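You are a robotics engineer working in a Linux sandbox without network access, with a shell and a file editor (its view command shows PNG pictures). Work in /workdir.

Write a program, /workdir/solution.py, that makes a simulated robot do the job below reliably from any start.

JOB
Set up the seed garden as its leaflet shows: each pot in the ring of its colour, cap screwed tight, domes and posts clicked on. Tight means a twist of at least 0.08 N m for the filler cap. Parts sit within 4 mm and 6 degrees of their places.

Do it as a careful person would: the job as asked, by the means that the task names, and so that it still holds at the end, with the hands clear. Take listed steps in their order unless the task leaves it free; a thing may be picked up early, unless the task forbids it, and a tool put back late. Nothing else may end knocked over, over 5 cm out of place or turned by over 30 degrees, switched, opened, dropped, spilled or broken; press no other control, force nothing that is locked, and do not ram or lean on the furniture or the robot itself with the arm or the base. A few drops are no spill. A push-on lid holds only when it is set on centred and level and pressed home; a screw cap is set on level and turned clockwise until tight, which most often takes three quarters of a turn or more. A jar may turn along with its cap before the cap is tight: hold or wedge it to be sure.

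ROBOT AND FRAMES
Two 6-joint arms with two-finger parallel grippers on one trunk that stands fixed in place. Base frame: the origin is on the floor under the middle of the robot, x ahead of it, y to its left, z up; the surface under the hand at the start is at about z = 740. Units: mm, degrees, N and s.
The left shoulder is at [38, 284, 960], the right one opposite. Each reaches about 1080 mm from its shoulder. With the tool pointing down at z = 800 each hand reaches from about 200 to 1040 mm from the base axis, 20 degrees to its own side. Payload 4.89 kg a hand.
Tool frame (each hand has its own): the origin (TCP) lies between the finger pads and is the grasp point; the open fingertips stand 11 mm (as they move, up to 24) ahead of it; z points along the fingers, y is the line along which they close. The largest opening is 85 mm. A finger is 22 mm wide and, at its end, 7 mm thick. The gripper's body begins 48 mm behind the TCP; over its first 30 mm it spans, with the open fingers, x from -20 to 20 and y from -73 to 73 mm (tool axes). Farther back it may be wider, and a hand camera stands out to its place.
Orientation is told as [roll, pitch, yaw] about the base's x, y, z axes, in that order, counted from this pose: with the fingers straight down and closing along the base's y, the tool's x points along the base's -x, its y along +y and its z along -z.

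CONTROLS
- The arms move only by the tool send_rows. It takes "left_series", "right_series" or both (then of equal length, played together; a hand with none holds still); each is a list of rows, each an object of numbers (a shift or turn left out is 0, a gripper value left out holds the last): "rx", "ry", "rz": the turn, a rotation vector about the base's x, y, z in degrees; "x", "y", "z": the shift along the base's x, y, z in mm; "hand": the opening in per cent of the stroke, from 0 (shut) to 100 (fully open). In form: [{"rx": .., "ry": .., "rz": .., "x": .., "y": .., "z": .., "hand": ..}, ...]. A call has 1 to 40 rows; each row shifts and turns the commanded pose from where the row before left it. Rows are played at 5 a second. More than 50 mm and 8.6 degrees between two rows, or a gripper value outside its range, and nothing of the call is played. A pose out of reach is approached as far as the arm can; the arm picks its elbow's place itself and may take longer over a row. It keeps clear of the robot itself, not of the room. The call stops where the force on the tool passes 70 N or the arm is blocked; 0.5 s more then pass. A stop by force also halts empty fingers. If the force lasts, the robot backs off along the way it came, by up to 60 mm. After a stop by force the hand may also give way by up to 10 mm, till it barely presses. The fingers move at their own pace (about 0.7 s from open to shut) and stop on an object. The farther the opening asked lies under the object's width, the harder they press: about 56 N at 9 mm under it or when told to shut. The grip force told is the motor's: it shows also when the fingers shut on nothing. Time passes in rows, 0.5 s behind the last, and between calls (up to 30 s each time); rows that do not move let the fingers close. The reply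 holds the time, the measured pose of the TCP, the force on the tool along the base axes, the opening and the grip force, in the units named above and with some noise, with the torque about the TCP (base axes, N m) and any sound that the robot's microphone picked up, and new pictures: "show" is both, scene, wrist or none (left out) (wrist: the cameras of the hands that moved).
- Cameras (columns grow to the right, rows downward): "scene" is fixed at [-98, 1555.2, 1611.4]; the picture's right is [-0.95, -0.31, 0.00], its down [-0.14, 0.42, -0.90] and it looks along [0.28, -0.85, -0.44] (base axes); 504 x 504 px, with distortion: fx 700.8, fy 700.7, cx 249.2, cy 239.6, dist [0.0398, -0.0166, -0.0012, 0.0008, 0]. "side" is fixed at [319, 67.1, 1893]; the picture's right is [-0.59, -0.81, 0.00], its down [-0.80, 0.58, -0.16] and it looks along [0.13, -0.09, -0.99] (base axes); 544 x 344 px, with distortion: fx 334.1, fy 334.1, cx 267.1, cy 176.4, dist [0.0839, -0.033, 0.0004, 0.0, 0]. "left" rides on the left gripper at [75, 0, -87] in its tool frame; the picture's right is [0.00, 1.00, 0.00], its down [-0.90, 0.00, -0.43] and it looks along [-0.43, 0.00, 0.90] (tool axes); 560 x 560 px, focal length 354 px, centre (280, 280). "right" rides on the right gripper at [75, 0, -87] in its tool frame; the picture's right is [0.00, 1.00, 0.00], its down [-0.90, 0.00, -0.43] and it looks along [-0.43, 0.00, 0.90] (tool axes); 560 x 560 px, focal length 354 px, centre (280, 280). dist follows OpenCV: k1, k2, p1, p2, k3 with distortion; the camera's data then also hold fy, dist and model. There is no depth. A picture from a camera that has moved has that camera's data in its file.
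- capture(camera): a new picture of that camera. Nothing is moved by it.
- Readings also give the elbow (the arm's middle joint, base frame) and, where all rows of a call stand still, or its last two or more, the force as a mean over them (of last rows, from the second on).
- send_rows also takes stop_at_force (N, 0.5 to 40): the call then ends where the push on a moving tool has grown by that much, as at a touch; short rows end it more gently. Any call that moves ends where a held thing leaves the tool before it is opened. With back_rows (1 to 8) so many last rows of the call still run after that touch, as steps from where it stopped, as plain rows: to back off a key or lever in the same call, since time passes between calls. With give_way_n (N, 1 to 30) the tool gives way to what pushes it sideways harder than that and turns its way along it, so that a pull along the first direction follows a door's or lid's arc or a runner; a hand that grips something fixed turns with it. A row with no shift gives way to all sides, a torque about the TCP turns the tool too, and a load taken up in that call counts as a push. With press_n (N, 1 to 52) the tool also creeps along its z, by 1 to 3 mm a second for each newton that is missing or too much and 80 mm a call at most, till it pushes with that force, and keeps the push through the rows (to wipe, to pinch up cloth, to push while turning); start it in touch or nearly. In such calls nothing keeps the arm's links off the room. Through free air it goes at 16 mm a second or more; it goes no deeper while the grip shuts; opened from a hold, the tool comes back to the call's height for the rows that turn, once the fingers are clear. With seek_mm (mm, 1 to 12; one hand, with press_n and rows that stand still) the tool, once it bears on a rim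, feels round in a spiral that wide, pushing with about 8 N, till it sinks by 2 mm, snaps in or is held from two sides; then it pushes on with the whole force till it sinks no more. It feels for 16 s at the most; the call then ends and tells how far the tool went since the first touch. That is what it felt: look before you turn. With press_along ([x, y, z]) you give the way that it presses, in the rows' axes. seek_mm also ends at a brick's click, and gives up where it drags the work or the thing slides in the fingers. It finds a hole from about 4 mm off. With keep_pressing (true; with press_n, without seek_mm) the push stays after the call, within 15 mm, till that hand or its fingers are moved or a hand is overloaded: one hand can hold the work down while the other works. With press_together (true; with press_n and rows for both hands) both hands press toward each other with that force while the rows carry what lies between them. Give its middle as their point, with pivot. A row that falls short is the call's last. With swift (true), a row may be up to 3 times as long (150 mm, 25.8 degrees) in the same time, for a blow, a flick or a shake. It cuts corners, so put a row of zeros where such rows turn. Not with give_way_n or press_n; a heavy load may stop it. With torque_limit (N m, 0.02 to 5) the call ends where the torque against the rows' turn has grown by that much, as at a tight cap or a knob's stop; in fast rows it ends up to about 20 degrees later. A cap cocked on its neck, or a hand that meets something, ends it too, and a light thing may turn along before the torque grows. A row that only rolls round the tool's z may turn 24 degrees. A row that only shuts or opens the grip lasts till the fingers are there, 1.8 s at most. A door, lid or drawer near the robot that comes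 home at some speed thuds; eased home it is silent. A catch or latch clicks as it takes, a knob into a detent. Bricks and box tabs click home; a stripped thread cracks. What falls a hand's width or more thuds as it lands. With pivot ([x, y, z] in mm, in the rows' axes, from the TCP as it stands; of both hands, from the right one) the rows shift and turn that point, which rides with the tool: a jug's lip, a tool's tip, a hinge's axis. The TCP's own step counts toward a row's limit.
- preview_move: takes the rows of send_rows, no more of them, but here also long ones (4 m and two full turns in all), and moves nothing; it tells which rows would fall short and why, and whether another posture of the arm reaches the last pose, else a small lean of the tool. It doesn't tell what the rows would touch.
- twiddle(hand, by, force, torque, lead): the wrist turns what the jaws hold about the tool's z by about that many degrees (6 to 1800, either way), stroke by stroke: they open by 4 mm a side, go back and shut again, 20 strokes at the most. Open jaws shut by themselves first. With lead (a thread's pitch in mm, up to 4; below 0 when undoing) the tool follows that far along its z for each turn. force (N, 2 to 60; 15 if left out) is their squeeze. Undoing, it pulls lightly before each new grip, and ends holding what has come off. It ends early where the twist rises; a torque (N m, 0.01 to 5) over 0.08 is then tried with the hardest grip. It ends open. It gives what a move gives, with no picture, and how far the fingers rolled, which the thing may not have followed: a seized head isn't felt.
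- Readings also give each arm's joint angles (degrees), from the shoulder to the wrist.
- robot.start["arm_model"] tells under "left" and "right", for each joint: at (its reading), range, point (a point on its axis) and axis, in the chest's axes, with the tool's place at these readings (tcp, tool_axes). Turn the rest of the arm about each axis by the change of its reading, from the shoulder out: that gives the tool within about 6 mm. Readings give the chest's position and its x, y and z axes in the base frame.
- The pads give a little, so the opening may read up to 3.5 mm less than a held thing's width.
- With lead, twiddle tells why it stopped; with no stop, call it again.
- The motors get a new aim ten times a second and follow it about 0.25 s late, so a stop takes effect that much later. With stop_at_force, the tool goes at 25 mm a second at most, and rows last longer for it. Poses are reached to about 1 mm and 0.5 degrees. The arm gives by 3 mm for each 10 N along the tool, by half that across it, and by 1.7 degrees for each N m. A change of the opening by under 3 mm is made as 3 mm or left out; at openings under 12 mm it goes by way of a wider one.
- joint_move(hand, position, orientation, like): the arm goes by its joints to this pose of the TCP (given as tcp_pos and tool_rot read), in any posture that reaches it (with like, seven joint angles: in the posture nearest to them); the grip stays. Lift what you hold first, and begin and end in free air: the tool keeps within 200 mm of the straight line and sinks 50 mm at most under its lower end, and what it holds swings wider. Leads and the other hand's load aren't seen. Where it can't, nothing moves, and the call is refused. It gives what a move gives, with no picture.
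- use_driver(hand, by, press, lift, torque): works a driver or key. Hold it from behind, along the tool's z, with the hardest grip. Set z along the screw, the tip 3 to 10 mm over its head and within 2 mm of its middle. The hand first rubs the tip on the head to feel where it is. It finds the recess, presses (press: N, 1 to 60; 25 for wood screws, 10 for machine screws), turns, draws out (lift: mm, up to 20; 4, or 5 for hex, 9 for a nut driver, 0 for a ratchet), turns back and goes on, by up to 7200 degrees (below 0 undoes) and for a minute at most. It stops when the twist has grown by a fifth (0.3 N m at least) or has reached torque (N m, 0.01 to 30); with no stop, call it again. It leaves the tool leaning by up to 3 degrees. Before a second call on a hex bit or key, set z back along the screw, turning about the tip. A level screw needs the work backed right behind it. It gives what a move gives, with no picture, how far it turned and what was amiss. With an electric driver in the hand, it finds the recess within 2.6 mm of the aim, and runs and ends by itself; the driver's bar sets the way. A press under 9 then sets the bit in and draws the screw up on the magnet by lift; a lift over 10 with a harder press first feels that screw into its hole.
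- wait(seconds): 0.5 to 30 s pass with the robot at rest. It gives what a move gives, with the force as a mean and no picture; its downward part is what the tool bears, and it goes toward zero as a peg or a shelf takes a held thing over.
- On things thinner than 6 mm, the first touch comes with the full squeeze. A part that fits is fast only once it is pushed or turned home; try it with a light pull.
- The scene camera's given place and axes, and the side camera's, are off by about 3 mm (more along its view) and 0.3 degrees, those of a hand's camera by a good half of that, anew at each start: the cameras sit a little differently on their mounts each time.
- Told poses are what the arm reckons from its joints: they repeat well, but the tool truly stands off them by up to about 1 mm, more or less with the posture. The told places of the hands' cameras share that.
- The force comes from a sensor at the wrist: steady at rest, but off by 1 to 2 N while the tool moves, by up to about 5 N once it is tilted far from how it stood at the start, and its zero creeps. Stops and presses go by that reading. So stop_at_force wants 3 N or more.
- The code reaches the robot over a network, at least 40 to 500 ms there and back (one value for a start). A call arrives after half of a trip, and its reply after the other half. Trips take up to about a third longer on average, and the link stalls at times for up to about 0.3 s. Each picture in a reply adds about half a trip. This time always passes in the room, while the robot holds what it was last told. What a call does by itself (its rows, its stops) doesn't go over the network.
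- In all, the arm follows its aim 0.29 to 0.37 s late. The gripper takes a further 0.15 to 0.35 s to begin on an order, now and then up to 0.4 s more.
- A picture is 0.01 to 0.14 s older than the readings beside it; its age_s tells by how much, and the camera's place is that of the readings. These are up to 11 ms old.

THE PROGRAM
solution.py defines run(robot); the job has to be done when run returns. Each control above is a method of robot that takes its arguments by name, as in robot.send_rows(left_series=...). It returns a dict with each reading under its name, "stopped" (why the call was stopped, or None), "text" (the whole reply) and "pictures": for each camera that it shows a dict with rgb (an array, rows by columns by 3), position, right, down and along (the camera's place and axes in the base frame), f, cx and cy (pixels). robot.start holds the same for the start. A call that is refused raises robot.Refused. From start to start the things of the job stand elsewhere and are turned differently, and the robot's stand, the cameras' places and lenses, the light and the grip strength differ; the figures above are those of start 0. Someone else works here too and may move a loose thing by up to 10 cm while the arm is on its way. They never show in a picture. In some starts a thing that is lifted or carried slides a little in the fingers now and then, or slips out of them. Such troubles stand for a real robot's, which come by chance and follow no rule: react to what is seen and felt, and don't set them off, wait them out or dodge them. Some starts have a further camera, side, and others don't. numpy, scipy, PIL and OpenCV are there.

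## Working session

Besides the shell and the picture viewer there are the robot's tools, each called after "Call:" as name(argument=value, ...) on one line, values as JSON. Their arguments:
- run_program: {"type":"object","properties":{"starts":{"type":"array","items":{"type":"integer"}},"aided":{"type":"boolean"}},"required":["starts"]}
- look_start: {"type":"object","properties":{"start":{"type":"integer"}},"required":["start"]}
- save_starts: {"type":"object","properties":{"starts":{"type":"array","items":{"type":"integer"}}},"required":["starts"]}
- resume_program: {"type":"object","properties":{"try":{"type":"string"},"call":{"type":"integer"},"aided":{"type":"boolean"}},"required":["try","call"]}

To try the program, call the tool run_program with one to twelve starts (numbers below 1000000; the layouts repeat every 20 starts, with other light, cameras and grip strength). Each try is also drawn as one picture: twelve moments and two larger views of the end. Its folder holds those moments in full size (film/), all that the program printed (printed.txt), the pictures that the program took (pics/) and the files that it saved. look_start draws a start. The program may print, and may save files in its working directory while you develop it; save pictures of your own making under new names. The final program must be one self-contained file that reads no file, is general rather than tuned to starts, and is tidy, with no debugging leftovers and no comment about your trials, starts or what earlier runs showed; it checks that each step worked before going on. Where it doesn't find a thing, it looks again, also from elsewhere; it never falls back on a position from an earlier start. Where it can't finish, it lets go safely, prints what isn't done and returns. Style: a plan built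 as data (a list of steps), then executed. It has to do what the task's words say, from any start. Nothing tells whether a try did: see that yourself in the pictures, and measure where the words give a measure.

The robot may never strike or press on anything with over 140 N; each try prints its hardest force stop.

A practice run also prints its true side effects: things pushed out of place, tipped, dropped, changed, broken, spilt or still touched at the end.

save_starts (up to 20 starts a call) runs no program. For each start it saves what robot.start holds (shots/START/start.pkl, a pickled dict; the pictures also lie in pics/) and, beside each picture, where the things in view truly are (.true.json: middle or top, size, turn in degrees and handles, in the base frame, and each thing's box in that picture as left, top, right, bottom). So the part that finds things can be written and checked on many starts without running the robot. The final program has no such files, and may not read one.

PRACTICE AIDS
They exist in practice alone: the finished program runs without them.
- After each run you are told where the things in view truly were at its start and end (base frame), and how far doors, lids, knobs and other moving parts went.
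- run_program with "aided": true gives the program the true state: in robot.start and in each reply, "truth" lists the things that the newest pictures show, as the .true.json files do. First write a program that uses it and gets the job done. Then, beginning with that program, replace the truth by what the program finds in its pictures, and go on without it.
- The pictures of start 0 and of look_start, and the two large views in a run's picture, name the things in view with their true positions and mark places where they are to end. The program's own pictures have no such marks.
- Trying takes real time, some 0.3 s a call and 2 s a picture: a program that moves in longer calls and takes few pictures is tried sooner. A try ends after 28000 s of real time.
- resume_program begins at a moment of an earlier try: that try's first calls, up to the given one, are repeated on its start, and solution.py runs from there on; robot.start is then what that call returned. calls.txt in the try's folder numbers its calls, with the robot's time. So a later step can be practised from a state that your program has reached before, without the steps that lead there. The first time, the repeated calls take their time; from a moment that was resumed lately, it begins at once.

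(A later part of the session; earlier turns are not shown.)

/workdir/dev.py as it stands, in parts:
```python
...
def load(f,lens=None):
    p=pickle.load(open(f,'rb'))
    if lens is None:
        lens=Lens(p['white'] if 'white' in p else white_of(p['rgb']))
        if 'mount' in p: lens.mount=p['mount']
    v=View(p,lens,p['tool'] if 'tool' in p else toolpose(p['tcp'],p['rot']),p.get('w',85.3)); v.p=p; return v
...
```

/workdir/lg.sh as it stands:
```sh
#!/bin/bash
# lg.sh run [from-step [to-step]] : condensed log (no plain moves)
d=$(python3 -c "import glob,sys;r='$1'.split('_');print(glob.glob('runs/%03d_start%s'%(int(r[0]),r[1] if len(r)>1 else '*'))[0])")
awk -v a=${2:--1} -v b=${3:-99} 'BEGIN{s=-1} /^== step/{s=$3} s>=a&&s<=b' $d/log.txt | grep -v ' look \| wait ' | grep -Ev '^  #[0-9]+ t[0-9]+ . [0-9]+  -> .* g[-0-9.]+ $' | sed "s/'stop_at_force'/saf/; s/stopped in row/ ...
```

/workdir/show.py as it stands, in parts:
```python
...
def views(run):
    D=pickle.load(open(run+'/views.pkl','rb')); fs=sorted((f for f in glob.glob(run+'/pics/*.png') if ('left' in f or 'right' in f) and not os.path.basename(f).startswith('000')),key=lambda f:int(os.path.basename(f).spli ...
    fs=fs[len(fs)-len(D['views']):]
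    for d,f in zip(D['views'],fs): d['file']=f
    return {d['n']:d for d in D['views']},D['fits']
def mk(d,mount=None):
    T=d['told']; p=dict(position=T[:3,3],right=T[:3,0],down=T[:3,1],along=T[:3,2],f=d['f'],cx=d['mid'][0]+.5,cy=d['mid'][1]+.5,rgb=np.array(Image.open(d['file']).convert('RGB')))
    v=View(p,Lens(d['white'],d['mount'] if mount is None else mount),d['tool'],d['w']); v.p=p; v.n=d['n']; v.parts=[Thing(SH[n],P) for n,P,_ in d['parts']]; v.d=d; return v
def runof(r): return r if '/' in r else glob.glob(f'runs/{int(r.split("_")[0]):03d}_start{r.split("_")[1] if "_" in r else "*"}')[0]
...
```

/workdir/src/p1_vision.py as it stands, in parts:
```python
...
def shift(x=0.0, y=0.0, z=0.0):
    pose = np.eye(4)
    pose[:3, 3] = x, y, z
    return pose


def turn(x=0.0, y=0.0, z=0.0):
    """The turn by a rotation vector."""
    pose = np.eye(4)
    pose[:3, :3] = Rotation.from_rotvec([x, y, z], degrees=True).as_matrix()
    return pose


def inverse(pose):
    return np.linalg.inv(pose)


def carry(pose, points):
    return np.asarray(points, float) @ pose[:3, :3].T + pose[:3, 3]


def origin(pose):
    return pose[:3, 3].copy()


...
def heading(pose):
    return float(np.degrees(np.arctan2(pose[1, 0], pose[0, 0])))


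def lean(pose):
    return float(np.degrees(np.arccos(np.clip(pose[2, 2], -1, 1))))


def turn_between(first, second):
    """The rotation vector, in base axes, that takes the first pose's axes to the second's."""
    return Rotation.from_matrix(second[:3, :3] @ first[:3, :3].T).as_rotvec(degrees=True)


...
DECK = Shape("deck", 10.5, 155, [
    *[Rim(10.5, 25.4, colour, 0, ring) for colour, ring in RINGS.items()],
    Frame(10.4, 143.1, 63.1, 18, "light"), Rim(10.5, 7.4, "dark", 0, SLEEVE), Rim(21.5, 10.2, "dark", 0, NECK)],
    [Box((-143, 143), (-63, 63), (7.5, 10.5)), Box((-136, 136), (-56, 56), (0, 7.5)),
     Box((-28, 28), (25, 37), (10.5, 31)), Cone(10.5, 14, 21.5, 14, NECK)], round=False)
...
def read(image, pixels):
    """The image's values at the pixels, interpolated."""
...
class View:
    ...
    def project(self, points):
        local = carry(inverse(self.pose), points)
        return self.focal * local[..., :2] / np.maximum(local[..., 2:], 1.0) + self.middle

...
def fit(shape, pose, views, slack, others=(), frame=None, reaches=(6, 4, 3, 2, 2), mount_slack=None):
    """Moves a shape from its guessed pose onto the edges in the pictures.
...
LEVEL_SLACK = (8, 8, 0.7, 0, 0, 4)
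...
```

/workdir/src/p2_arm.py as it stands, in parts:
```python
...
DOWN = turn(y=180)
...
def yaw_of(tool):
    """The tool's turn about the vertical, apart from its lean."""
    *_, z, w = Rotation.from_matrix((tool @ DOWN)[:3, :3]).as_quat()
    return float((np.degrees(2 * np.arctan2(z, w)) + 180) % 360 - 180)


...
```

```bash
cd /workdir && for d in runs/01[3-9]_* runs/021_*; do [ -f $d/log.txt ] && grep -H "mount" $d/log.txt | sed 's/runs.//; s/.log.txt//; s/fit deck \[[^]]*\]//' ; done | awk '!s[substr($1,4) $0 ~ /xx/ ? "" : substr($1,4) NR]++' | cut -c1-150; for s in 3 4 6; do ./lg.sh 21_$s 1 1 | grep -v "^  #.* saf: 6" | tail -12 | cut -c1-200; done
```

```text
013_start1:      0.99 [435.5 399.7 751.4] h-1.7 l0.1 d[-2.9 -1.5 -2.7] mount [-2.17 -0.86 2.77][-0.22 -0.13 0.00]
014_start1:      0.99 [435.4 399.8 751.5] h-1.5 l0.0 d[-2.8 -1.7 -2.7] mount [-2.35 -0.55 2.85][-0.16 -0.03 -0.19]
014_start2:      1.00 [427.5 375.1 751.0] h-0.4 l0.1 d[0.1 0.3 0.6] mount [-0.15 -0.32 -0.46][-0.04 0.05 -0.09]
014_start2:      0.99 [484.2 27.6 817.8] h-88.3 l0.3 d[1.0 -1.0 0.6] mount [0.60 1.01 0.19][-0.04 0.08 0.11]
015_start2:      1.00 [427.4 375.1 750.8] h-0.4 l0.1 d[0.1 0.3 0.5] mount [-0.32 0.30 -0.35][0.09 0.06 0.00]
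015_start4:      0.99 [449.9 386.7 750.8] h0.6 l0.1 d[1.5 -0.9 -2.1] mount [1.38 -0.17 2.25][-0.03 0.08 -0.23]
015_start4:      0.88 [515.5 44.4 818.9] h-91.0 l0.4 d[0.2 -0.8 1.4] mount [-0.25 0.75 -0.63][-0.10 0.16 -0.09]
015_start4:      0.91 [515.5 44.4 818.1] h-90.9 l0.5 d[0.2 -0.6 0.5] mount [-0.08 0.62 -0.15][-0.04 0.15 -0.24]
015_start5:      0.99 [449.4 429.1 751.1] h-1.4 l0.1 d[-2.7 -0.2 -0.7] mount [-2.94 -0.81 0.57][-0.15 0.19 -0.35]
015_start5:      0.99 [499.3 79.9 817.9] h-91.3 l0.1 d[-1.4 0.2 -0.1] mount [-1.30 -0.61 0.02][-0.08 -0.00 -0.18]
018_start2:      1.00 [427.5 375.1 750.9] h-0.5 l0.1 d[0.1 0.3 0.5] mount [-0.06 -0.16 -0.38][0.01 0.00 0.04]
018_start3:      1.00 [443.2 485.4 751.7] h2.6 l0.1 d[0.6 0.9 4.0] mount [1.50 0.27 -3.91][-0.13 -0.13 -0.06]
019_start2:      1.00 [427.5 375.0 751.0] h-0.6 l0.1 d[0.1 0.4 0.6] mount [-0.05 0.14 -0.58][0.05 -0.03 0.11]
019_start2:  #95 t264 l 14 {'press_n': 8, 'press_along': [0, 0, -1], 'torque_limit': 0.15} -> [518.0 -37.6 854.6] [-0.1 -0.6 -63.9] F[0.0 0.4 0.2] T[-
019_start2:      0.98 [485.6 29.3 818.3] h-90.7 l0.3 d[0.9 -1.0 1.1] mount [0.55 1.17 -0.30][-0.06 0.07 0.16]
019_start3:      1.00 [443.1 485.5 751.3] h2.5 l0.1 d[0.9 0.9 3.6] mount [1.79 0.34 -3.63][-0.07 -0.19 0.06]
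019_start3:  #120 t317 l 40 {'press_n': 8, 'press_along': [0, 0, -1], 'torque_limit': 0.15} -> [554.1 76.3 857.4] [-0.5 0.9 74.2] F[0.2 0.0 0.3] T[-0.
019_start3:      0.89 [518.7 143.4 817.4] h-87.4 l0.6 d[-0.5 0.2 -0.7] mount [-0.20 0.07 0.67][0.12 -0.03 -0.13]
021_start12:      0.98 [677.5 415.5 750.3] h-1.2 l0.4 d[-0.9 1.6 3.9] mount [-2.42 -1.46 -4.32][-0.29 0.46 -0.60]
021_start3:      1.00 [443.2 485.4 750.9] h2.4 l0.1 d[0.6 0.9 2.9] mount [1.24 -0.10 -3.15][-0.13 -0.12 0.15]
021_start3:  #100 t280 l 40 {'press_n': 8, 'press_along': [0, 0, -1], 'torque_limit': 0.085} -> [557.9 81.7 854.3] [-0.4 0.9 -76.6] F[-0.8 0.2 0.4] T[
021_start3:      0.91 [521.6 143.1 818.0] h-85.3 l0.8 d[-0.3 0.1 0.0] mount [0.06 0.40 0.01][0.15 -0.11 0.04]
021_start4:      0.99 [449.9 386.8 750.5] h0.8 l0.1 d[1.4 -1.1 -2.3] mount [0.96 0.08 2.41][0.02 0.21 -0.39]
021_start4:  #109 t295 l 40 {'press_n': 8, 'press_along': [0, 0, -1], 'torque_limit': 0.085} -> [546.1 -26.5 854.2] [-0.3 0.8 73.2] F[-0.1 -0.3 0.4] T
021_start4:      0.93 [512.6 43.4 818.7] h-89.0 l0.7 d[0.1 -0.7 1.1] mount [-0.20 1.05 -0.55][-0.02 0.15 -0.19]
021_start6:      0.97 [405.1 400.4 751.1] h2.6 l0.2 d[0.3 1.2 -2.5] mount [0.66 -2.00 1.77][-0.00 -0.05 -0.11]
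021_start6:  #113 t277 l 40 {'press_n': 8, 'press_along': [0, 0, -1], 'torque_limit': 0.085} -> [514.4 -9.7 855.2] [-0.2 -0.2 74.7] F[1.5 0.4 2.3] T[-
021_start6:      0.98 [481.0 59.3 818.4] h-88.1 l0.1 d[-0.9 -1.6 -4.1] mount [-0.49 -0.43 4.22][-0.01 -0.10 -0.15]
     follow deck [44] 1.00 [442.9 485.2 750.9] h2.4 l0.0 d[-0.3 -0.2 0.0]  TRUE[1 1 -1] tilt0
  #46 t129 l 18 {saf: 6} -> [442.0 516.1 824.4] [0.3 0.1 2.2] F[0.0 -0.2 -0.2] T[0.020 0.020 0.020] w31.6 g0.1 
     follow deck [44, 47] 0.99 [443.1 485.1 750.9] h2.4 l0.0 d[0.2 -0.1 0.0]  TRUE[1 1 -1] tilt0
  #48 t133 l 11 {saf: 6} -> [442.1 516.2 788.3] [-0.2 0.2 2.2] F[0.2 -0.3 -0.1] T[0.030 0.040 0.010] w31.6 g0.0 
  #49 t135 l 3 [0.0] -> [442.0 516.1 788.3] [-0.2 0.3 2.2] F[-0.0 -0.5 0.3] T[0.030 -0.040 0.000] w12.1 g45.6 
     follow tank [51] 0.85 [518.6 143.5 750.9] h-87.6 l0.0 d[0.3 0.3 0.0]  TRUE[1 1 -1] tilt0
     load deck [51] 0.95 [543.1 53.1 1000.7] h2.2 l0.2 d[0.4 0.2 -0.1] in hand [0.3 -30.7 37.4] [-0.2 -0.5 0.0] TRUE[2 1 -1] tilt0
     load deck [53] 0.90 [518.0 141.5 874.8] h-87.7 l0.1 d[-1.9 -1.0 0.0] in hand [-1.6 -31.7 37.4] [-0.2 -0.4 0.1] TRUE[2 1 -1] tilt0
  #55 t153 l 21 {saf: 5} -> [551.2 146.1 856.2] [-0.1 0.3 -87.5] F[-0.5 -0.1 2.0] T[0.000 -0.010 0.080] w12.1 g45.8 
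  #56 t155 l 3 [22.0] -> [551.2 146.1 856.2] [-0.1 0.3 -87.5] F[0.3 -0.0 -0.2] T[-0.010 0.070 0.010] w22.3 g0.0 
     sits deck [60, 58] 0.98 [519.8 143.3 818.8] h-87.5 l0.0 d[1.2 -0.1 -0.3]  TRUE[1 1 -1] tilt0
     sits deck [60] 1.00 [520.1 143.3 819.1] h-87.6 l0.0 d[1.5 -0.2 0.0]  TRUE[1 1 -2] tilt0
     follow deck [44] 1.00 [450.3 386.9 750.5] h0.8 l0.0 d[0.3 0.1 0.0]  TRUE[-0 1 -1] tilt0
  #46 t129 l 18 {saf: 6} -> [449.8 417.6 824.3] [-0.1 0.0 1.0] F[-1.0 0.4 -0.3] T[-0.060 -0.140 0.020] w32.4 g0.1 
     follow deck [44, 47] 1.00 [450.2 386.8 750.5] h0.8 l0.0 d[-0.1 -0.1 0.0]  TRUE[-0 1 -1] tilt0
  #48 t133 l 11 {saf: 6} -> [450.0 417.3 788.2] [-0.1 0.0 1.0] F[-0.6 0.1 0.3] T[0.000 -0.050 0.020] w32.4 g0.0 
  #49 t135 l 3 [0.0] -> [449.9 417.3 788.3] [0.0 0.0 1.0] F[-1.1 0.2 0.7] T[-0.020 0.090 -0.010] w12.1 g57.7 
     follow tank [51] 0.87 [513.1 42.3 750.5] h-89.3 l0.0 d[-1.1 -0.0 0.0]  TRUE[1 2 -1] tilt0
     load deck [51] 0.83 [537.0 -46.9 996.8] h1.2 l0.2 d[-0.2 -0.5 4.0] in hand [0.0 -31.0 41.8] [-0.1 0.2 -0.2] TRUE[-0 2 -0] tilt0
     load deck [53] 0.92 [515.0 41.8 875.8] h-89.3 l0.1 d[-0.9 1.0 -0.5] in hand [-0.9 -30.1 41.4] [-0.1 0.1 -0.3] TRUE[-0 1 -0] tilt0
  #56 t154 l 22 {saf: 5} -> [543.5 43.3 860.2] [0.0 -0.2 -89.5] F[-0.8 0.0 0.2] T[-0.090 -0.140 0.000] w12.1 g57.3 row 22: TOUCH
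  #57 t156 l 3 [22.0] -> [543.5 43.3 860.3] [0.0 -0.2 -89.5] F[-1.0 0.1 0.0] T[-0.030 -0.100 0.010] w22.0 g0.1 
     sits deck [61, 59] 0.98 [513.4 41.9 818.7] h-89.3 l0.0 d[0.3 -0.5 0.0]  TRUE[1 1 -1] tilt0
     sits deck [61] 0.97 [513.5 41.6 818.7] h-89.3 l0.0 d[0.4 -0.7 0.0]  TRUE[1 1 -1] tilt0
     follow deck [46] 0.99 [405.2 400.6 751.1] h2.5 l0.0 d[0.1 0.2 0.0]  TRUE[1 -1 -2] tilt0
  #48 t121 l 18 {saf: 6} -> [404.0 431.7 824.2] [0.1 -0.2 2.5] F[-0.3 -0.2 0.5] T[0.020 -0.030 0.010] w31.5 g0.1 
     follow deck [46, 49] 0.99 [405.2 400.5 751.1] h2.6 l0.0 d[-0.0 -0.1 0.0]  TRUE[1 -0 -2] tilt0
  #50 t125 l 11 {saf: 6} -> [404.1 431.6 788.6] [0.1 -0.2 2.5] F[0.6 -0.3 0.3] T[0.030 0.080 0.010] w31.5 g0.0 
  #51 t126 l 3 [0.0] -> [404.0 431.6 788.6] [0.1 -0.2 2.5] F[0.5 -0.2 1.0] T[0.040 0.180 0.000] w12.0 g43.0 
     follow tank [53] 0.80 [479.0 58.3 751.1] h-87.5 l0.0 d[-0.5 0.0 0.0]  TRUE[2 -0 -2] tilt0
     load deck [53] 0.87 [505.9 -29.9 1000.8] h2.7 l0.2 d[0.5 1.7 0.1] in hand [0.8 -29.5 37.5] [0.0 0.1 -0.2] TRUE[1 -1 -1] tilt0
     load deck [55] 0.91 [477.8 57.6 875.0] h-87.1 l0.1 d[-1.2 -1.5 0.1] in hand [-0.4 -31.0 37.6] [0.0 0.2 -0.2] TRUE[1 -1 -1] tilt0
  #57 t143 l 22 {saf: 5} -> [510.2 60.4 856.6] [0.1 -0.2 -87.8] F[0.1 -0.2 2.4] T[0.000 0.050 0.020] w12.0 g43.4 
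  #58 t145 l 3 [22.0] -> [510.2 60.6 854.5] [0.1 -0.2 -87.8] F[-0.0 0.0 1.2] T[0.020 -0.020 0.000] w22.4 g0.1 
     sits deck [62, 60] 0.98 [479.3 58.7 819.2] h-87.6 l0.0 d[0.3 0.4 -0.1]  TRUE[1 -1 -2] tilt0
     sits deck [62] 0.97 [479.4 58.7 819.3] h-87.6 l0.0 d[0.4 0.4 0.0]  TRUE[1 -1 -2] tilt0
```

```bash
cd /workdir && python3 show.py 21_12 t.png 500 3 16 18 20 73 75 36; cat show.py | head -40
```

```text
"""show.py RUN out size ncols n[c|r|p]...   c=crop to fits, r=raw, p=all parts, z=zoom raw round fits"""
from dev import *
from PIL import Image
SH={s.name:s for s in [v for v in list(globals().values()) if isinstance(v,Shape)]+list(POTS.values())}
SH.update({**{k: v for k, v in list(globals().items()) if isinstance(v, Shape)}, **{f'{k}[{c}]': s for k, v in list(globals().items()) if isinstance(v, dict) and k!='SH' for c, s in v.items() if isinstance(s, Shape)}})
def views(run):
    D=pickle.load(open(run+'/views.pkl','rb')); fs=sorted((f for f in glob.glob(run+'/pics/*.png') if ('left' in f or 'right' in f) and not os.path.basename(f).startswith('000')),key=lambda f:int(os.path.basename(f).split('_')[0]))
    fs=fs[len(fs)-len(D['views']):]
    for d,f in zip(D['views'],fs): d['file']=f
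    return {d['n']:d for d in D['views']},D['fits']
def mk(d,mount=None):
    T=d['told']; p=dict(position=T[:3,3],right=T[:3,0],down=T[:3,1],along=T[:3,2],f=d['f'],cx=d['mid'][0]+.5,cy=d['mid'][1]+.5,rgb=np.array(Image.open(d['file']).convert('RGB')))
    v=View(p,Lens(d['white'],d['mount'] if mount is None else mount),d['tool'],d['w']); v.p=p; v.n=d['n']; v.parts=[Thing(SH[n],P) for n,P,_ in d['parts']]; v.d=d; return v
def runof(r): return r if '/' in r else glob.glob(f'runs/{int(r.split("_")[0]):03d}_start{r.split("_")[1] if "_" in r else "*"}')[0]
if __name__=='__main__':
    run,out,size,nc=runof(sys.argv[1]),sys.argv[2],int(sys.argv[3]),int(sys.argv[4]); V,F=views(run); ims=[]
    for a in sys.argv[5:]:
        n=int(a.rstrip('crpz')); fs=[f for f in F if n in f[0]]; v=mk(V[n],fs[-1][4] if fs else None)
        th=[Thing(SH[f[1]],f[2],f[3]) for f in fs]
        oth=[p for p in v.parts if all(p.shape.solids is not t.shape.solids or length(origin(p.pose)-origin(t.pose))>25 for t in th)]
        if 'p' in a: oth=v.parts; th=[t for t in oth if t.shape.edges]
        ims.append(overlay(v,[] if 'r' in a else th,oth,size,'c' in a or 'z' in a,label=f'{n} '+' '.join(f'{t.shape.name[:6]} {t.score:.2f}' for t in th[:3]),dots='z' not in a))
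    sheet(ims,out,nc)
```

View /workdir/t.png

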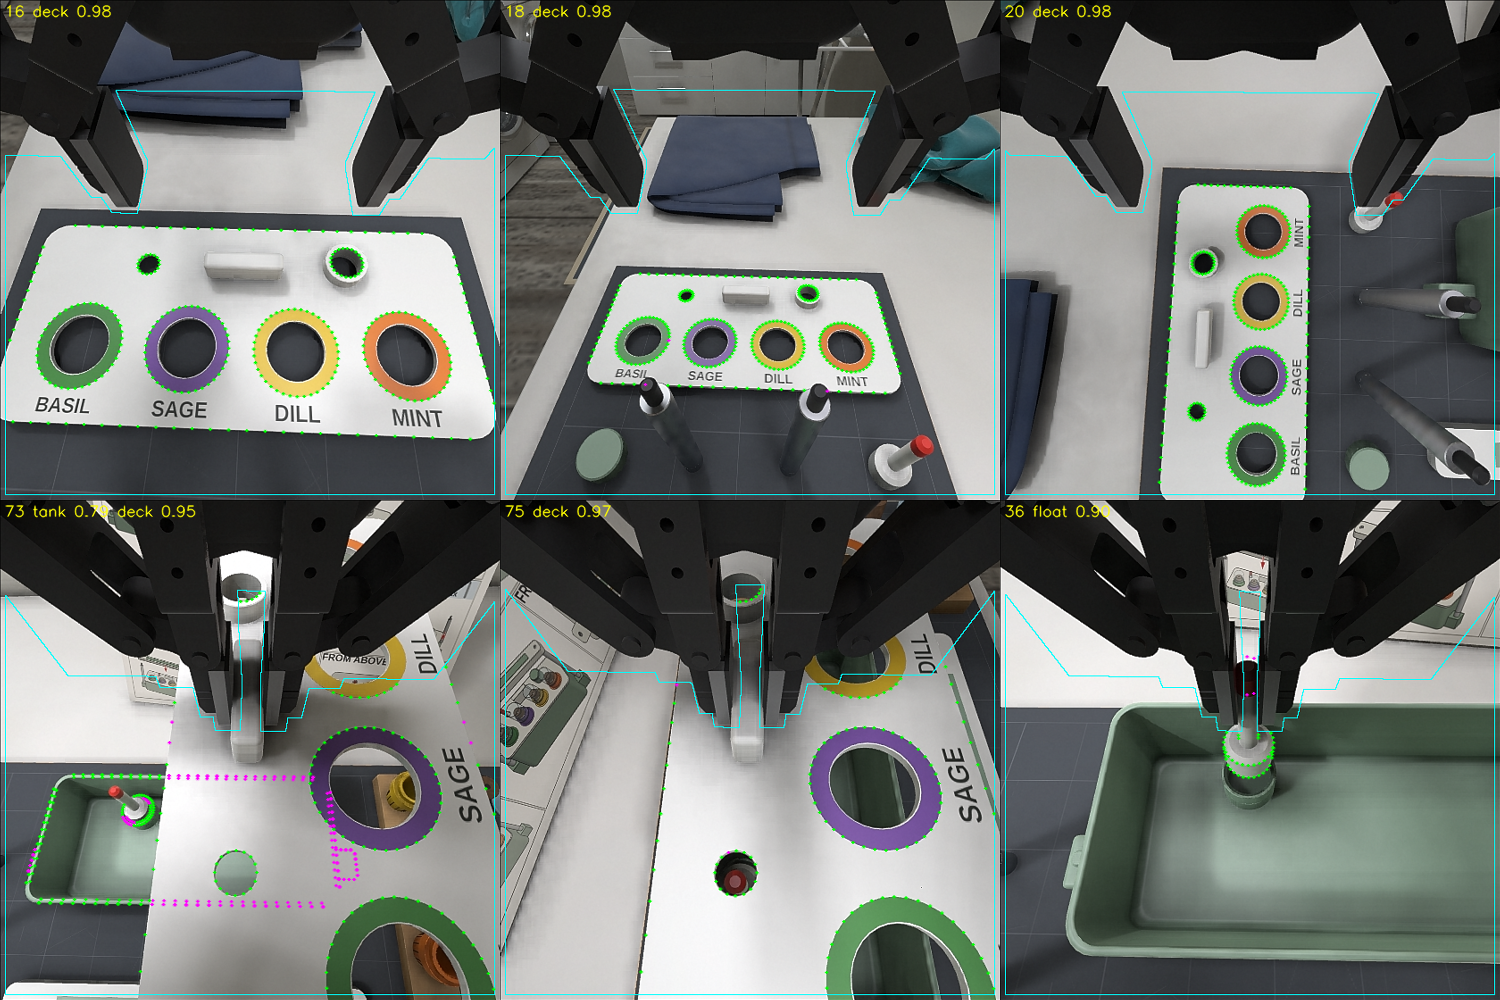

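```bash
cd /workdir && cat > t1.py <<'E'
import sys
exec(open('/workdir/show.py').read().split("if __name__")[0])
for r in sys.argv[1:]:
    V,F=views(runof(r))
    ref=None
    for n,d in list(V.items())[:34]:
        if d['side']!='left': continue
        M=inverse(d['tool'])@d['told']
        if ref is None: ref=M; print(np.round(origin(M),2))
        print(n,np.round(origin(d['tool'])),round(yaw_of(d['tool'])),np.round(origin(M)-origin(ref),2),np.round(turn_between(ref,M),2),d['load'])
E
python3 t1.py 21_12
```

```text
[ 73.95   0.95 -87.86]Traceback (most recent call last):
  File "/workdir/t1.py", line 10, in <module>
    print(n,np.round(origin(d['tool'])),round(yaw_of(d['tool'])),np.round(origin(M)-origin(ref),2),np.round(turn_between(ref,M),2),d['load'])
                                              ^^^^^^
NameError: name 'yaw_of' is not defined
```

```bash
cd /workdir && cat dev.py | head -20; sed -i 's/round(yaw_of(d\[.tool.\]))/round(heading(d["tool"]@turn(y=180)))/' t1.py; python3 t1.py 21_12
```

```text
import pickle,glob,sys,time,os
os.environ['OMP_NUM_THREADS']='1';os.environ['OPENBLAS_NUM_THREADS']='1'
exec(open('/workdir/src/p1_vision.py').read())
DOWN=np.diag([-1.,1,-1,1])
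def toolpose(p,r):
    T=shift(*p); T[:3,:3]=Rotation.from_euler('xyz',r,degrees=True).as_matrix(); return T@DOWN
def load(f,lens=None):
    p=pickle.load(open(f,'rb'))
    if lens is None:
        lens=Lens(p['white'] if 'white' in p else white_of(p['rgb']))
        if 'mount' in p: lens.mount=p['mount']
    v=View(p,lens,p['tool'] if 'tool' in p else toolpose(p['tcp'],p['rot']),p.get('w',85.3)); v.p=p; return v
def overlay(v,things,others=(),size=560,crop=None,pad=25,label='',dots=True):
    pts=[];cols=[]
    for t in things:
        P,T,O,cu=visible_outline(t.shape,t.pose,v,[o for o in others if o is not t])
        if len(P)==0: continue
        px,n=v.project_edges(P,T,O); off,q=v.find_edges(px,n,cu,2.5); pts.append(px); cols.append(q*np.exp(-(off/1.3)**4))
    pts=np.concatenate(pts) if pts else np.zeros((0,2)); cols=np.concatenate(cols) if cols else []
    m=np.array([279.5,279.5]);k=size/560
[ 73.95   0.95 -87.86]
3 [ 563.   98. 1120.] 0 [0. 0. 0.] [0. 0. 0.] None
5 [ 659.  100. 1120.] 0 [-0.06  0.06  0.23] [ 0.02 -0.05  0.02] None
7 [ 720.  337. 1067.] 0 [ 0.23 -0.13  0.03] [ 0.04 -0.05 -0.03] None
9 [ 720.   67. 1067.] 0 [-0.1   0.11 -0.01] [ 0.07 -0.   -0.05] None
16 [681. 444. 868.] 90 [ 0.3  -1.88  0.19] [-0.09 -0.21  0.  ] None
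18 [681. 349. 982.] 90 [-0.23 -1.99  0.54] [-0.09 -0.15 -0.02] None
20 [763. 404. 946.] 0 [ 0.61 -0.14 -0.52] [ 0.07 -0.1  -0.06] None
22 [679. 460. 962.] -90 [ 1.54  0.04 -0.33] [ 0.08 -0.11 -0.09] None
24 [679. 380. 949.] -90 [2.1  0.25 0.09] [ 0.13 -0.22 -0.03] None
26 [791. 294. 948.] 45 [-0.2  -1.34  0.16] [-0.03 -0.11 -0.05] None
29 [790. 295. 872.] 45 [-0.33 -1.28  0.09] [-0.09 -0.08 -0.06] None
33 [806. 130. 928.] -2 [-0.   -0.13  0.16] [ 0.03 -0.04  0.02] float
36 [766. 133. 880.] -1 [ 0.13  0.01 -0.01] [ 0.02 -0.06  0.  ] float
43 [803. 132. 928.] -1 [ 0.53 -0.02  0.17] [ 0.02 -0.1  -0.01] float
46 [766. 133. 882.] -1 [ 0.04 -0.05 -0.01] [ 0.03 -0.11 -0.05] float
53 [802. 133. 928.] -1 [ 0.    0.   -0.08] [ 0.03 -0.02 -0.01] float
56 [765. 133. 882.] -1 [-0.01  0.07 -0.08] [ 0.07 -0.1  -0.05] float
61 [764. 134. 890.] -1 [0.03 0.14 0.17] [ 0.03 -0.11 -0.06] None
63 [803. 132. 954.] -1 [ 0.3   0.09 -0.14] [ 0.01 -0.06 -0.04] None
66 [678. 447. 907.] -1 [-0.02 -0.14 -0.24] [-0.01 -0.05 -0.02] None
69 [679. 447. 824.] -1 [ 0.18 -0.25 -0.14] [ 0.   -0.03 -0.03] None
73 [ 748.    7. 1038.] -1 [0.26 0.41 0.05] [ 0.06 -0.11 -0.02] deck
75 [756.  65. 913.] -92 [1.99 0.04 0.23] [ 0.14 -0.18 -0.03] deck
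83 [ 746.    5. 1038.] -2 [0.14 0.1  0.2 ] [ 0.   -0.06 -0.02] deck
85 [757.  65. 911.] -92 [ 1.91 -0.28 -0.04] [ 0.11 -0.12 -0.03] deck
92 [ 746.    6. 1037.] -2 [0.18 0.08 0.13] [-0.01 -0.03 -0.04] deck
95 [757.  64. 912.] -91 [ 1.82  0.15 -0.05] [ 0.17 -0.16 -0.  ] deck
102 [ 746.    6. 1038.] -2 [-0.1 -0.2  0.2] [-0.01 -0.08 -0.03] deck
105 [757.  64. 912.] -92 [2.12 0.32 0.37] [ 0.17 -0.21  0.03] deck
```

```bash
cd /workdir && cat > t1.py <<'E'
import sys
exec(open('/workdir/show.py').read().split("if __name__")[0])
np.set_printoptions(suppress=True,precision=2,linewidth=200)
for r in sys.argv[1:]:
    V,F=views(runof(r))
    for side in ('left','right'):
        D=[d for d in V.values() if d['side']==side]
        if len(D)<5: continue
        A=np.concatenate([np.c_[d['tool'][:3,:3],np.eye(3)] for d in D]); y=np.concatenate([origin(d['told'])-origin(d['tool']) for d in D])
        x=np.linalg.lstsq(A,y,rcond=None)[0]; res=(y-A@x).reshape(-1,3)
        N=np.eye(4); N[:3,:3]=Rotation.from_matrix(np.array([[0,1,0],[-.9026,0,-.4305],[-.4305,0,.9026]]).T).as_matrix()
        y=np.concatenate([turn_between(d['tool']@N,d['told']) for d in D]); x2=np.linalg.lstsq(A,y,rcond=None)[0]; res2=(y-A@x2).reshape(-1,3)
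        print(r,side,len(D),'M',x[:3],'b',x[3:],'rms',res.std(0),'| rot M',x2[:3],'b',x2[3:],res2.std(0))
E
python3 t1.py 21_12 21_3 19_3 21_4 15_4 21_6 15_5 19_2 14_1; cat start0/pics/000_left.json
```

```text
21_12 left 29 M [ 75.05   0.01 -86.7 ] b [1.04 0.89 1.11] rms [0.17 0.15 0.15] | rot M [0.01 0.01 0.08] b [0.01 0.11 0.11] [0.03 0.03 0.03]
21_3 left 45 M [ 75.08   0.01 -87.6 ] b [-1.45 -0.66  0.34] rms [0.16 0.16 0.16] | rot M [-0.01  0.01 -0.06] b [ 0.03 -0.05 -0.09] [0.03 0.03 0.03]
21_3 right 78 M [ 75.14  -0.01 -87.25] b [ 0.72  0.76 -0.53] rms [0.18 0.16 0.17] | rot M [-0.01  0.01 -0.05] b [ 0.04 -0.05 -0.08] [0.03 0.03 0.03]
19_3 left 31 M [ 75.06   0.01 -87.26] b [-1.54 -0.65  0.66] rms [0.14 0.17 0.16] | rot M [ 0.  -0.   0.1] b [ 0.05 -0.03  0.07] [0.03 0.03 0.03]
19_3 right 15 M [ 75.15  -0.01 -87.1 ] b [ 0.74  0.7  -0.35] rms [0.22 0.17 0.14] | rot M [0.02 0.02 0.06] b [ 0.07 -0.05  0.04] [0.02 0.03 0.03]
21_4 left 45 M [ 75.04  -0.01 -87.44] b [ 0.17 -1.03  0.27] rms [0.14 0.18 0.16] | rot M [ 0.01  0.01 -0.  ] b [-0.02  0.05 -0.  ] [0.03 0.03 0.03]
21_4 right 80 M [ 75.09   0.01 -87.06] b [-0.36  0.51 -0.14] rms [0.2  0.19 0.16] | rot M [ 0.    0.01 -0.01] b [-0.03  0.05 -0.01] [0.03 0.03 0.03]
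15_4 left 48 M [ 75.09  -0.03 -87.23] b [ 0.11 -1.02  0.46] rms [0.17 0.18 0.17] | rot M [-0.    0.01 -0.07] b [-0.03  0.04 -0.07] [0.03 0.03 0.03]
15_4 right 85 M [ 75.13   0.   -87.1 ] b [-0.32  0.53 -0.17] rms [0.18 0.17 0.15] | rot M [0.   0.01 0.01] b [-0.03  0.05  0.01] [0.03 0.03 0.03]
21_6 left 45 M [ 75.04  -0.07 -87.22] b [-1.27  0.11  0.58] rms [0.16 0.14 0.17] | rot M [-0.02  0.02 -0.02] b [ 0.02 -0.03  0.09] [0.03 0.03 0.03]
21_6 right 78 M [ 75.1   -0.05 -87.07] b [ 0.77  0.3  -0.27] rms [0.15 0.17 0.15] | rot M [ 0.    0.   -0.03] b [ 0.02 -0.04  0.07] [0.03 0.03 0.03]
15_5 left 45 M [ 75.12   0.01 -87.48] b [-0.91  1.04  0.34] rms [0.15 0.16 0.13] | rot M [0.   0.01 0.07] b [ 0.01 -0.11  0.12] [0.03 0.03 0.02]
15_5 right 78 M [ 75.03   0.04 -86.89] b [ 0.79 -0.38 -0.11] rms [0.15 0.17 0.18] | rot M [-0.    0.01  0.06] b [ 0.01 -0.12  0.1 ] [0.03 0.03 0.03]
19_2 left 26 M [ 75.07   0.04 -87.52] b [-1.47  0.76  0.4 ] rms [0.16 0.17 0.14] | rot M [ 0.01  0.01 -0.03] b [ 0.08  0.01 -0.04] [0.03 0.04 0.02]
19_2 right 12 M [ 75.07   0.08 -87.05] b [ 1.11 -0.08 -0.38] rms [0.12 0.14 0.16] | rot M [ 0.    0.   -0.06] b [ 0.08  0.02 -0.1 ] [0.03 0.03 0.04]
14_1 left 34 M [ 75.07  -0.02 -87.46] b [0.78 1.19 0.41] rms [0.13 0.14 0.16] | rot M [0.02 0.   0.01] b [ 0. -0.  0.] [0.03 0.03 0.03]
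{"position": [598.1, 186.0, 1121.5], "right": [0.0016, 1.0, -0.001], "down": [0.9027, -0.0011, 0.4302], "along": [0.4302, -0.0015, -0.9027], "f": 353.6, "cx": 280.0, "cy": 280.0, "age_s": 0.108}
```

```bash
cd /workdir && cat > t2.py <<'E'
import sys
exec(open('/workdir/show.py').read().split("if __name__")[0])
np.set_printoptions(suppress=True,precision=2,linewidth=200,floatmode='fixed')
N=shift(75.08,0,-87.1); N[:3,:3]=Rotation.from_matrix(np.array([[0,1,0],[-.9026,0,-.4305],[-.4305,0,.9026]]).T).as_matrix()
def fingers(v):
    "observed minus modelled column of the fingers' middle (open fingers)"
    g=v.rgb.mean(2); out=[]
    c=v.project(carry(v.tool,[0,0,-20.]))
    return c
for r in sys.argv[1:]:
    V,F=views(runof(r))
    for f in F:
        if len(f[0])==5:
            for mode in ('told','tool'):
                vs=[mk(V[n],np.eye(4)) for n in f[0]]
                for v in vs:
                    v.lens=vs[0].lens
                    if mode=='tool': v.told=v.tool@N
                oth=[p for p in vs[0].parts if p.shape is not DECK]
                start=fit(DECK,shift(*origin(f[2]))@turn(z=heading(f[2])),vs[-1:],LEVEL_SLACK,oth,reaches=(10,8,6,4))
                t=fit(DECK,start.pose,vs,(8,8,8,.5,.5,3),oth,reaches=(10,8,6,4,3,2,2),mount_slack=(3,3,3,.5,.5,.5))
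                tr=[x for x in vs[0].d['truth'] if 'deck' in x['name']][0]; m=vs[0].lens.mount
                # per-view residual shifts
                res=[origin(fit(DECK,t.pose,[v],(3,3,3,0,0,1),oth,reaches=(3,2,2)).pose)-origin(t.pose) for v in vs]
                print(r,vs[0].d['side'][0],mode,f'{t.score:.2f}','TRUE',np.array(tr['centre'])-carry(t.pose,[0,0,15.5]),f"dh {tr.get('yaw',tr.get('turned',0))-heading(t.pose):.1f} l{lean(t.pose):.2f}",origin(m),turn_between(np.eye(4),m),'res',np.std(res,0))
E
python3 -c "
import json;print(json.load(open('/workdir/shots/100/pics/000_right.true.json'))['things'][0])"; python3 t2.py 21_12 21_3 19_3 21_4 15_4 21_6 15_5 19_2
```

```text
{'name': 'garden tank', 'centre': [525.0, 91.0, 787.0], 'size': [342.0, 120.0, 75.0], 'yaw': -90.0, 'tilt': 0, 'foot_top_z': [750.0, 825.0], 'box': [536, 54, 560, 154]}
21_12 l told 0.98 TRUE [-1.45 -0.60 -0.82] dh -0.8 l0.45 [-2.42 -1.46 -4.32] [-0.29  0.46 -0.60] res [0.26 0.17 0.47]
21_12 l tool 0.98 TRUE [-1.02  0.29 -0.28] dh -0.5 l0.46 [-2.58 -1.43 -4.35] [-0.29  0.41 -0.35] res [0.25 0.12 0.54]
21_3 l told 1.00 TRUE [ 0.81  0.60 -1.38] dh 0.6 l0.07 [ 1.24 -0.10 -3.15] [-0.13 -0.12  0.15] res [0.14 0.04 0.04]
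21_3 l tool 1.00 TRUE [-0.36  0.05 -1.47] dh 0.3 l0.04 [ 1.81  0.23 -4.05] [-0.14 -0.16 -0.09] res [0.07 0.05 0.17]
21_3 r told 0.91 TRUE [-0.39 -1.10 -0.49] dh 0.3 l0.75 [0.06 0.40 0.01] [ 0.15 -0.11  0.04] res [0.06 0.17 0.44]
21_3 r tool 0.89 TRUE [ 0.50 -0.37 -0.64] dh 0.0 l0.62 [-1.15  0.19  0.05] [ 0.12  0.18 -0.16] res [0.13 0.14 0.51]
19_3 l told 1.00 TRUE [ 0.90  0.54 -1.78] dh 0.5 l0.12 [ 1.79  0.34 -3.63] [-0.07 -0.19  0.06] res [0.03 0.05 0.13]
19_3 l tool 1.00 TRUE [-0.50  0.02 -1.41] dh 0.2 l0.04 [ 0.94  1.37 -3.64] [ 0.11  0.05 -0.23] res [0.15 0.14 0.13]
19_3 r told 0.89 TRUE [-0.54 -1.38  0.07] dh -0.6 l0.57 [-0.20  0.07  0.67] [ 0.12 -0.03 -0.13] res [0.20 0.22 0.36]
19_3 r tool 0.90 TRUE [ 0.28 -0.62 -0.35] dh -0.8 l0.51 [-0.60  0.12  0.43] [ 0.15  0.09 -0.35] res [0.15 0.20 0.44]
21_4 l told 0.99 TRUE [ 0.06  1.23 -0.99] dh 0.2 l0.08 [0.96 0.08 2.41] [ 0.02  0.21 -0.39] res [0.04 0.09 0.15]
21_4 l tool 0.99 TRUE [-0.05  0.09 -0.80] dh 0.3 l0.06 [1.61 0.03 2.10] [ 0.02  0.07 -0.28] res [0.12 0.19 0.21]
21_4 r told 0.93 TRUE [ 0.56 -0.42 -1.24] dh 0.0 l0.69 [-0.20  1.05 -0.55] [-0.02  0.15 -0.19] res [0.07 0.21 0.32]
21_4 r tool 0.93 TRUE [ 0.09  0.07 -1.30] dh 0.2 l0.73 [ 0.62  1.12 -0.59] [ 0.02 -0.06 -0.08] res [0.09 0.21 0.39]
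15_4 l told 0.99 TRUE [ 0.05  1.30 -1.28] dh 0.4 l0.05 [ 1.38 -0.17  2.25] [-0.03  0.08 -0.23] res [0.04 0.04 0.06]
15_4 l tool 0.99 TRUE [-0.09  0.07 -1.31] dh 0.4 l0.08 [2.00 1.11 1.89] [ 0.17 -0.07 -0.22] res [0.16 0.09 0.09]
15_4 r told 0.91 TRUE [ 0.62 -0.42 -1.36] dh 0.1 l0.48 [-0.24  0.75 -0.57] [-0.09  0.14 -0.05] res [0.08 0.12 0.37]
15_4 r tool 0.91 TRUE [ 0.13  0.01 -1.82] dh 0.0 l0.59 [-0.01  1.05 -0.69] [-0.03  0.12 -0.08] res [0.05 0.24 0.37]
15_4 r told 0.93 TRUE [ 0.72 -0.39 -0.54] dh -0.1 l0.55 [ 0.07  0.64 -0.02] [-0.03  0.10 -0.21] res [0.09 0.20 0.38]
15_4 r tool 0.92 TRUE [ 0.10  0.20 -0.94] dh 0.1 l0.58 [ 0.41  0.84 -0.10] [-0.01 -0.00 -0.07] res [0.14 0.17 0.26]
21_6 l told 0.97 TRUE [ 0.91 -0.32 -1.59] dh -0.6 l0.18 [ 0.66 -2.00  1.78] [-0.00 -0.05 -0.11] res [0.10 0.18 0.11]
21_6 l tool 0.98 TRUE [-0.11 -0.26 -1.33] dh -0.6 l0.23 [ 0.30 -1.90  1.32] [-0.03  0.05 -0.15] res [0.05 0.16 0.19]
21_6 r told 0.98 TRUE [-0.97 -0.32 -0.90] dh 0.1 l0.06 [-0.49 -0.43  4.22] [-0.01 -0.10 -0.15] res [0.26 0.14 0.10]
21_6 r tool 1.00 TRUE [-0.14  0.01 -1.55] dh 0.2 l0.11 [-0.45 -0.51  3.90] [-0.05 -0.10 -0.18] res [0.07 0.10 0.12]
15_5 l told 0.99 TRUE [ 0.67 -1.14 -1.57] dh -0.6 l0.11 [-2.93 -0.82  0.57] [-0.15  0.18 -0.36] res [0.05 0.11 0.16]
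15_5 l tool 0.99 TRUE [ 0.30 -0.30 -1.44] dh -0.6 l0.05 [-3.07  0.88  0.30] [ 0.16  0.20 -0.32] res [0.05 0.07 0.12]
15_5 r told 0.99 TRUE [-1.24  0.07 -0.43] dh 0.3 l0.09 [-1.30 -0.60  0.02] [-0.08  0.00 -0.19] res [0.08 0.13 0.03]
15_5 r tool 0.99 TRUE [-0.11 -0.25 -1.10] dh 0.4 l0.06 [-1.10 -0.34 -0.16] [-0.04 -0.05 -0.13] res [0.05 0.08 0.16]
19_2 l told 1.00 TRUE [ 1.51 -1.04 -1.45] dh -0.4 l0.07 [-0.05  0.14 -0.58] [ 0.05 -0.03  0.11] res [0.06 0.04 0.06]
19_2 l tool 1.00 TRUE [-0.07  0.06 -0.57] dh -0.5 l0.12 [ 0.05  0.04 -0.46] [ 0.06 -0.08  0.07] res [0.06 0.06 0.11]
19_2 r told 0.98 TRUE [-1.54 -0.24 -0.81] dh -0.3 l0.28 [ 0.55  1.17 -0.30] [-0.06  0.07  0.16] res [0.06 0.15 0.20]
19_2 r tool 0.99 TRUE [-0.50  0.11 -1.45] dh -0.3 l0.27 [ 1.30  1.24 -0.36] [-0.06 -0.06  0.12] res [0.05 0.07 0.11]
```

```bash
cd /workdir && cat > t1.py <<'E'
import sys
exec(open('/workdir/t2.py').read().split("def fingers")[0])
for r in sys.argv[1:]:
    V,F=views(runof(r))
    for f in F:
        if len(f[0])==5:
            ns=list(f[0])+([66,69] if r=='21_12' else [])
            for n in ns:
                v=mk(V[n],np.eye(4)); v.told=v.tool@N; oth=[p for p in v.parts if p.shape is not DECK]
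                tr=[x for x in v.d['truth'] if 'deck' in x['name']][0]
                P=shift(*np.array(tr['centre'])-[0,0,14.5])@turn(z=tr['yaw'])
                t=fit(DECK,P,[v],(8,8,8,2,2,2),oth,reaches=(10,8,6,4,3,2,2))
                M=inverse(v.told)@P@inverse(t.pose)@v.told   # mount that this view alone asks for
                print(r,n,round(heading(v.tool@DOWN)),f'{t.score:.2f}',origin(t.pose)-origin(P),turn_between(P,t.pose),'| mount',origin(M),turn_between(np.eye(4),M))
            break
E
python3 t1.py 21_12 21_6 21_4; grep -A1 -E "^  #(15|17|19|21|23) " runs/021_start12/log.txt | cut -c1-200
```

```text
21_12 16 90 1.00 [-0.22  1.81 -4.15] [-0.40 -0.65  0.03] | mount [-2.58 -1.33 -4.78] [-0.40  0.58  0.30]
21_12 18 90 0.98 [ 0.49  2.57 -4.57] [-0.35 -0.40 -0.07] | mount [-1.83 -0.76 -5.55] [-0.35  0.34  0.23]
21_12 20 0 1.00 [ 1.68  0.68 -5.63] [-0.71 -0.40  0.15] | mount [-4.60  1.10 -5.08] [0.40 0.69 0.24]
21_12 22 -90 0.98 [ 2.39 -3.29 -3.19] [-0.24 -0.47 -0.02] | mount [-0.20  1.20 -4.21] [ 0.24 -0.32 -0.35]
21_12 24 -90 1.00 [ 1.72 -1.89 -4.81] [-0.25 -0.27 -0.00] | mount [-0.36  1.57 -4.77] [ 0.25 -0.24 -0.11]
21_12 66 -1 1.00 [ 2.36  0.72 -4.35] [-0.31 -0.45  0.00] | mount [-2.06  1.86 -4.77] [0.45 0.27 0.13]
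21_12 69 -1 0.99 [ 1.83  1.45 -4.03] [-0.34 -0.54  0.01] | mount [-2.41  1.91 -4.53] [0.54 0.29 0.16]
21_6 14 90 1.00 [0.43 1.37 2.22] [0.23 0.04 0.42] | mount [ 0.89 -1.35  1.62] [ 0.23 -0.21  0.36]
21_6 16 90 0.98 [0.46 0.54 2.59] [0.30 0.09 0.38] | mount [ 2.00 -0.46  1.97] [ 0.30 -0.33  0.22]
21_6 18 0 0.98 [ 1.60 -0.03  2.15] [ 0.95 -0.05  0.42] | mount [ 4.80 -1.65  1.88] [ 0.05 -1.00  0.30]
21_6 20 -90 0.98 [-0.11  0.44  3.08] [-0.06 -0.11  0.44] | mount [ 1.69 -1.57  2.59] [ 0.06 -0.39  0.23]
21_6 22 -90 0.99 [-0.24 -0.66  2.49] [ 0.30 -0.03  0.42] | mount [ 0.67 -3.06  1.54] [-0.30 -0.20  0.37]
21_4 14 90 1.00 [ 1.66 -0.92  1.63] [ 0.03  0.01 -0.62] | mount [1.18 0.20 1.88] [ 0.03  0.26 -0.56]
21_4 16 90 0.99 [ 1.49 -1.56  1.42] [ 0.14  0.12 -0.60] | mount [0.35 0.90 2.29] [ 0.13  0.33 -0.52]
21_4 18 0 1.00 [ 0.10 -1.81  1.66] [ 0.03 -0.08 -0.62] | mount [2.38 0.19 1.76] [ 0.08  0.06 -0.62]
21_4 20 -90 0.99 [-1.47  1.31  1.69] [-0.04 -0.10 -0.60] | mount [ 0.47 -0.09  2.18] [ 0.04  0.36 -0.49]
21_4 22 -90 1.00 [-1.40  1.12  1.78] [ 0.15 -0.09 -0.58] | mount [ 1.49 -0.48  1.85] [-0.15  0.17 -0.57]
  #15 t80 l 14  -> [680.7 443.5 867.9] [0.0 0.1 89.9] F[0.4 -0.2 -0.4] T[0.060 -0.050 0.000] w85.3 g0.0 
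  #16 look left
  #17 t83 l 9  -> [680.7 348.8 982.5] [-0.4 -18.1 90.1] F[0.4 -0.1 0.1] T[0.030 0.050 0.000] w85.3 g0.1 
  #18 look left
  #19 t87 l 14  -> [763.1 404.5 946.4] [0.1 18.0 0.2] F[-0.3 0.6 -0.6] T[-0.070 0.070 0.020] w85.3 g0.1 
  #20 look left
  #21 t91 l 15  -> [678.6 459.5 961.6] [0.2 -20.2 -89.9] F[-0.4 0.3 -1.0] T[-0.070 -0.030 0.010] w85.3 g0.1 
  #22 look left
  #23 t93 l 5  -> [679.2 380.2 949.0] [0.0 0.1 -90.0] F[0.0 0.1 -0.3] T[0.030 -0.040 -0.010] w85.3 g0.0 
  #24 look left
```

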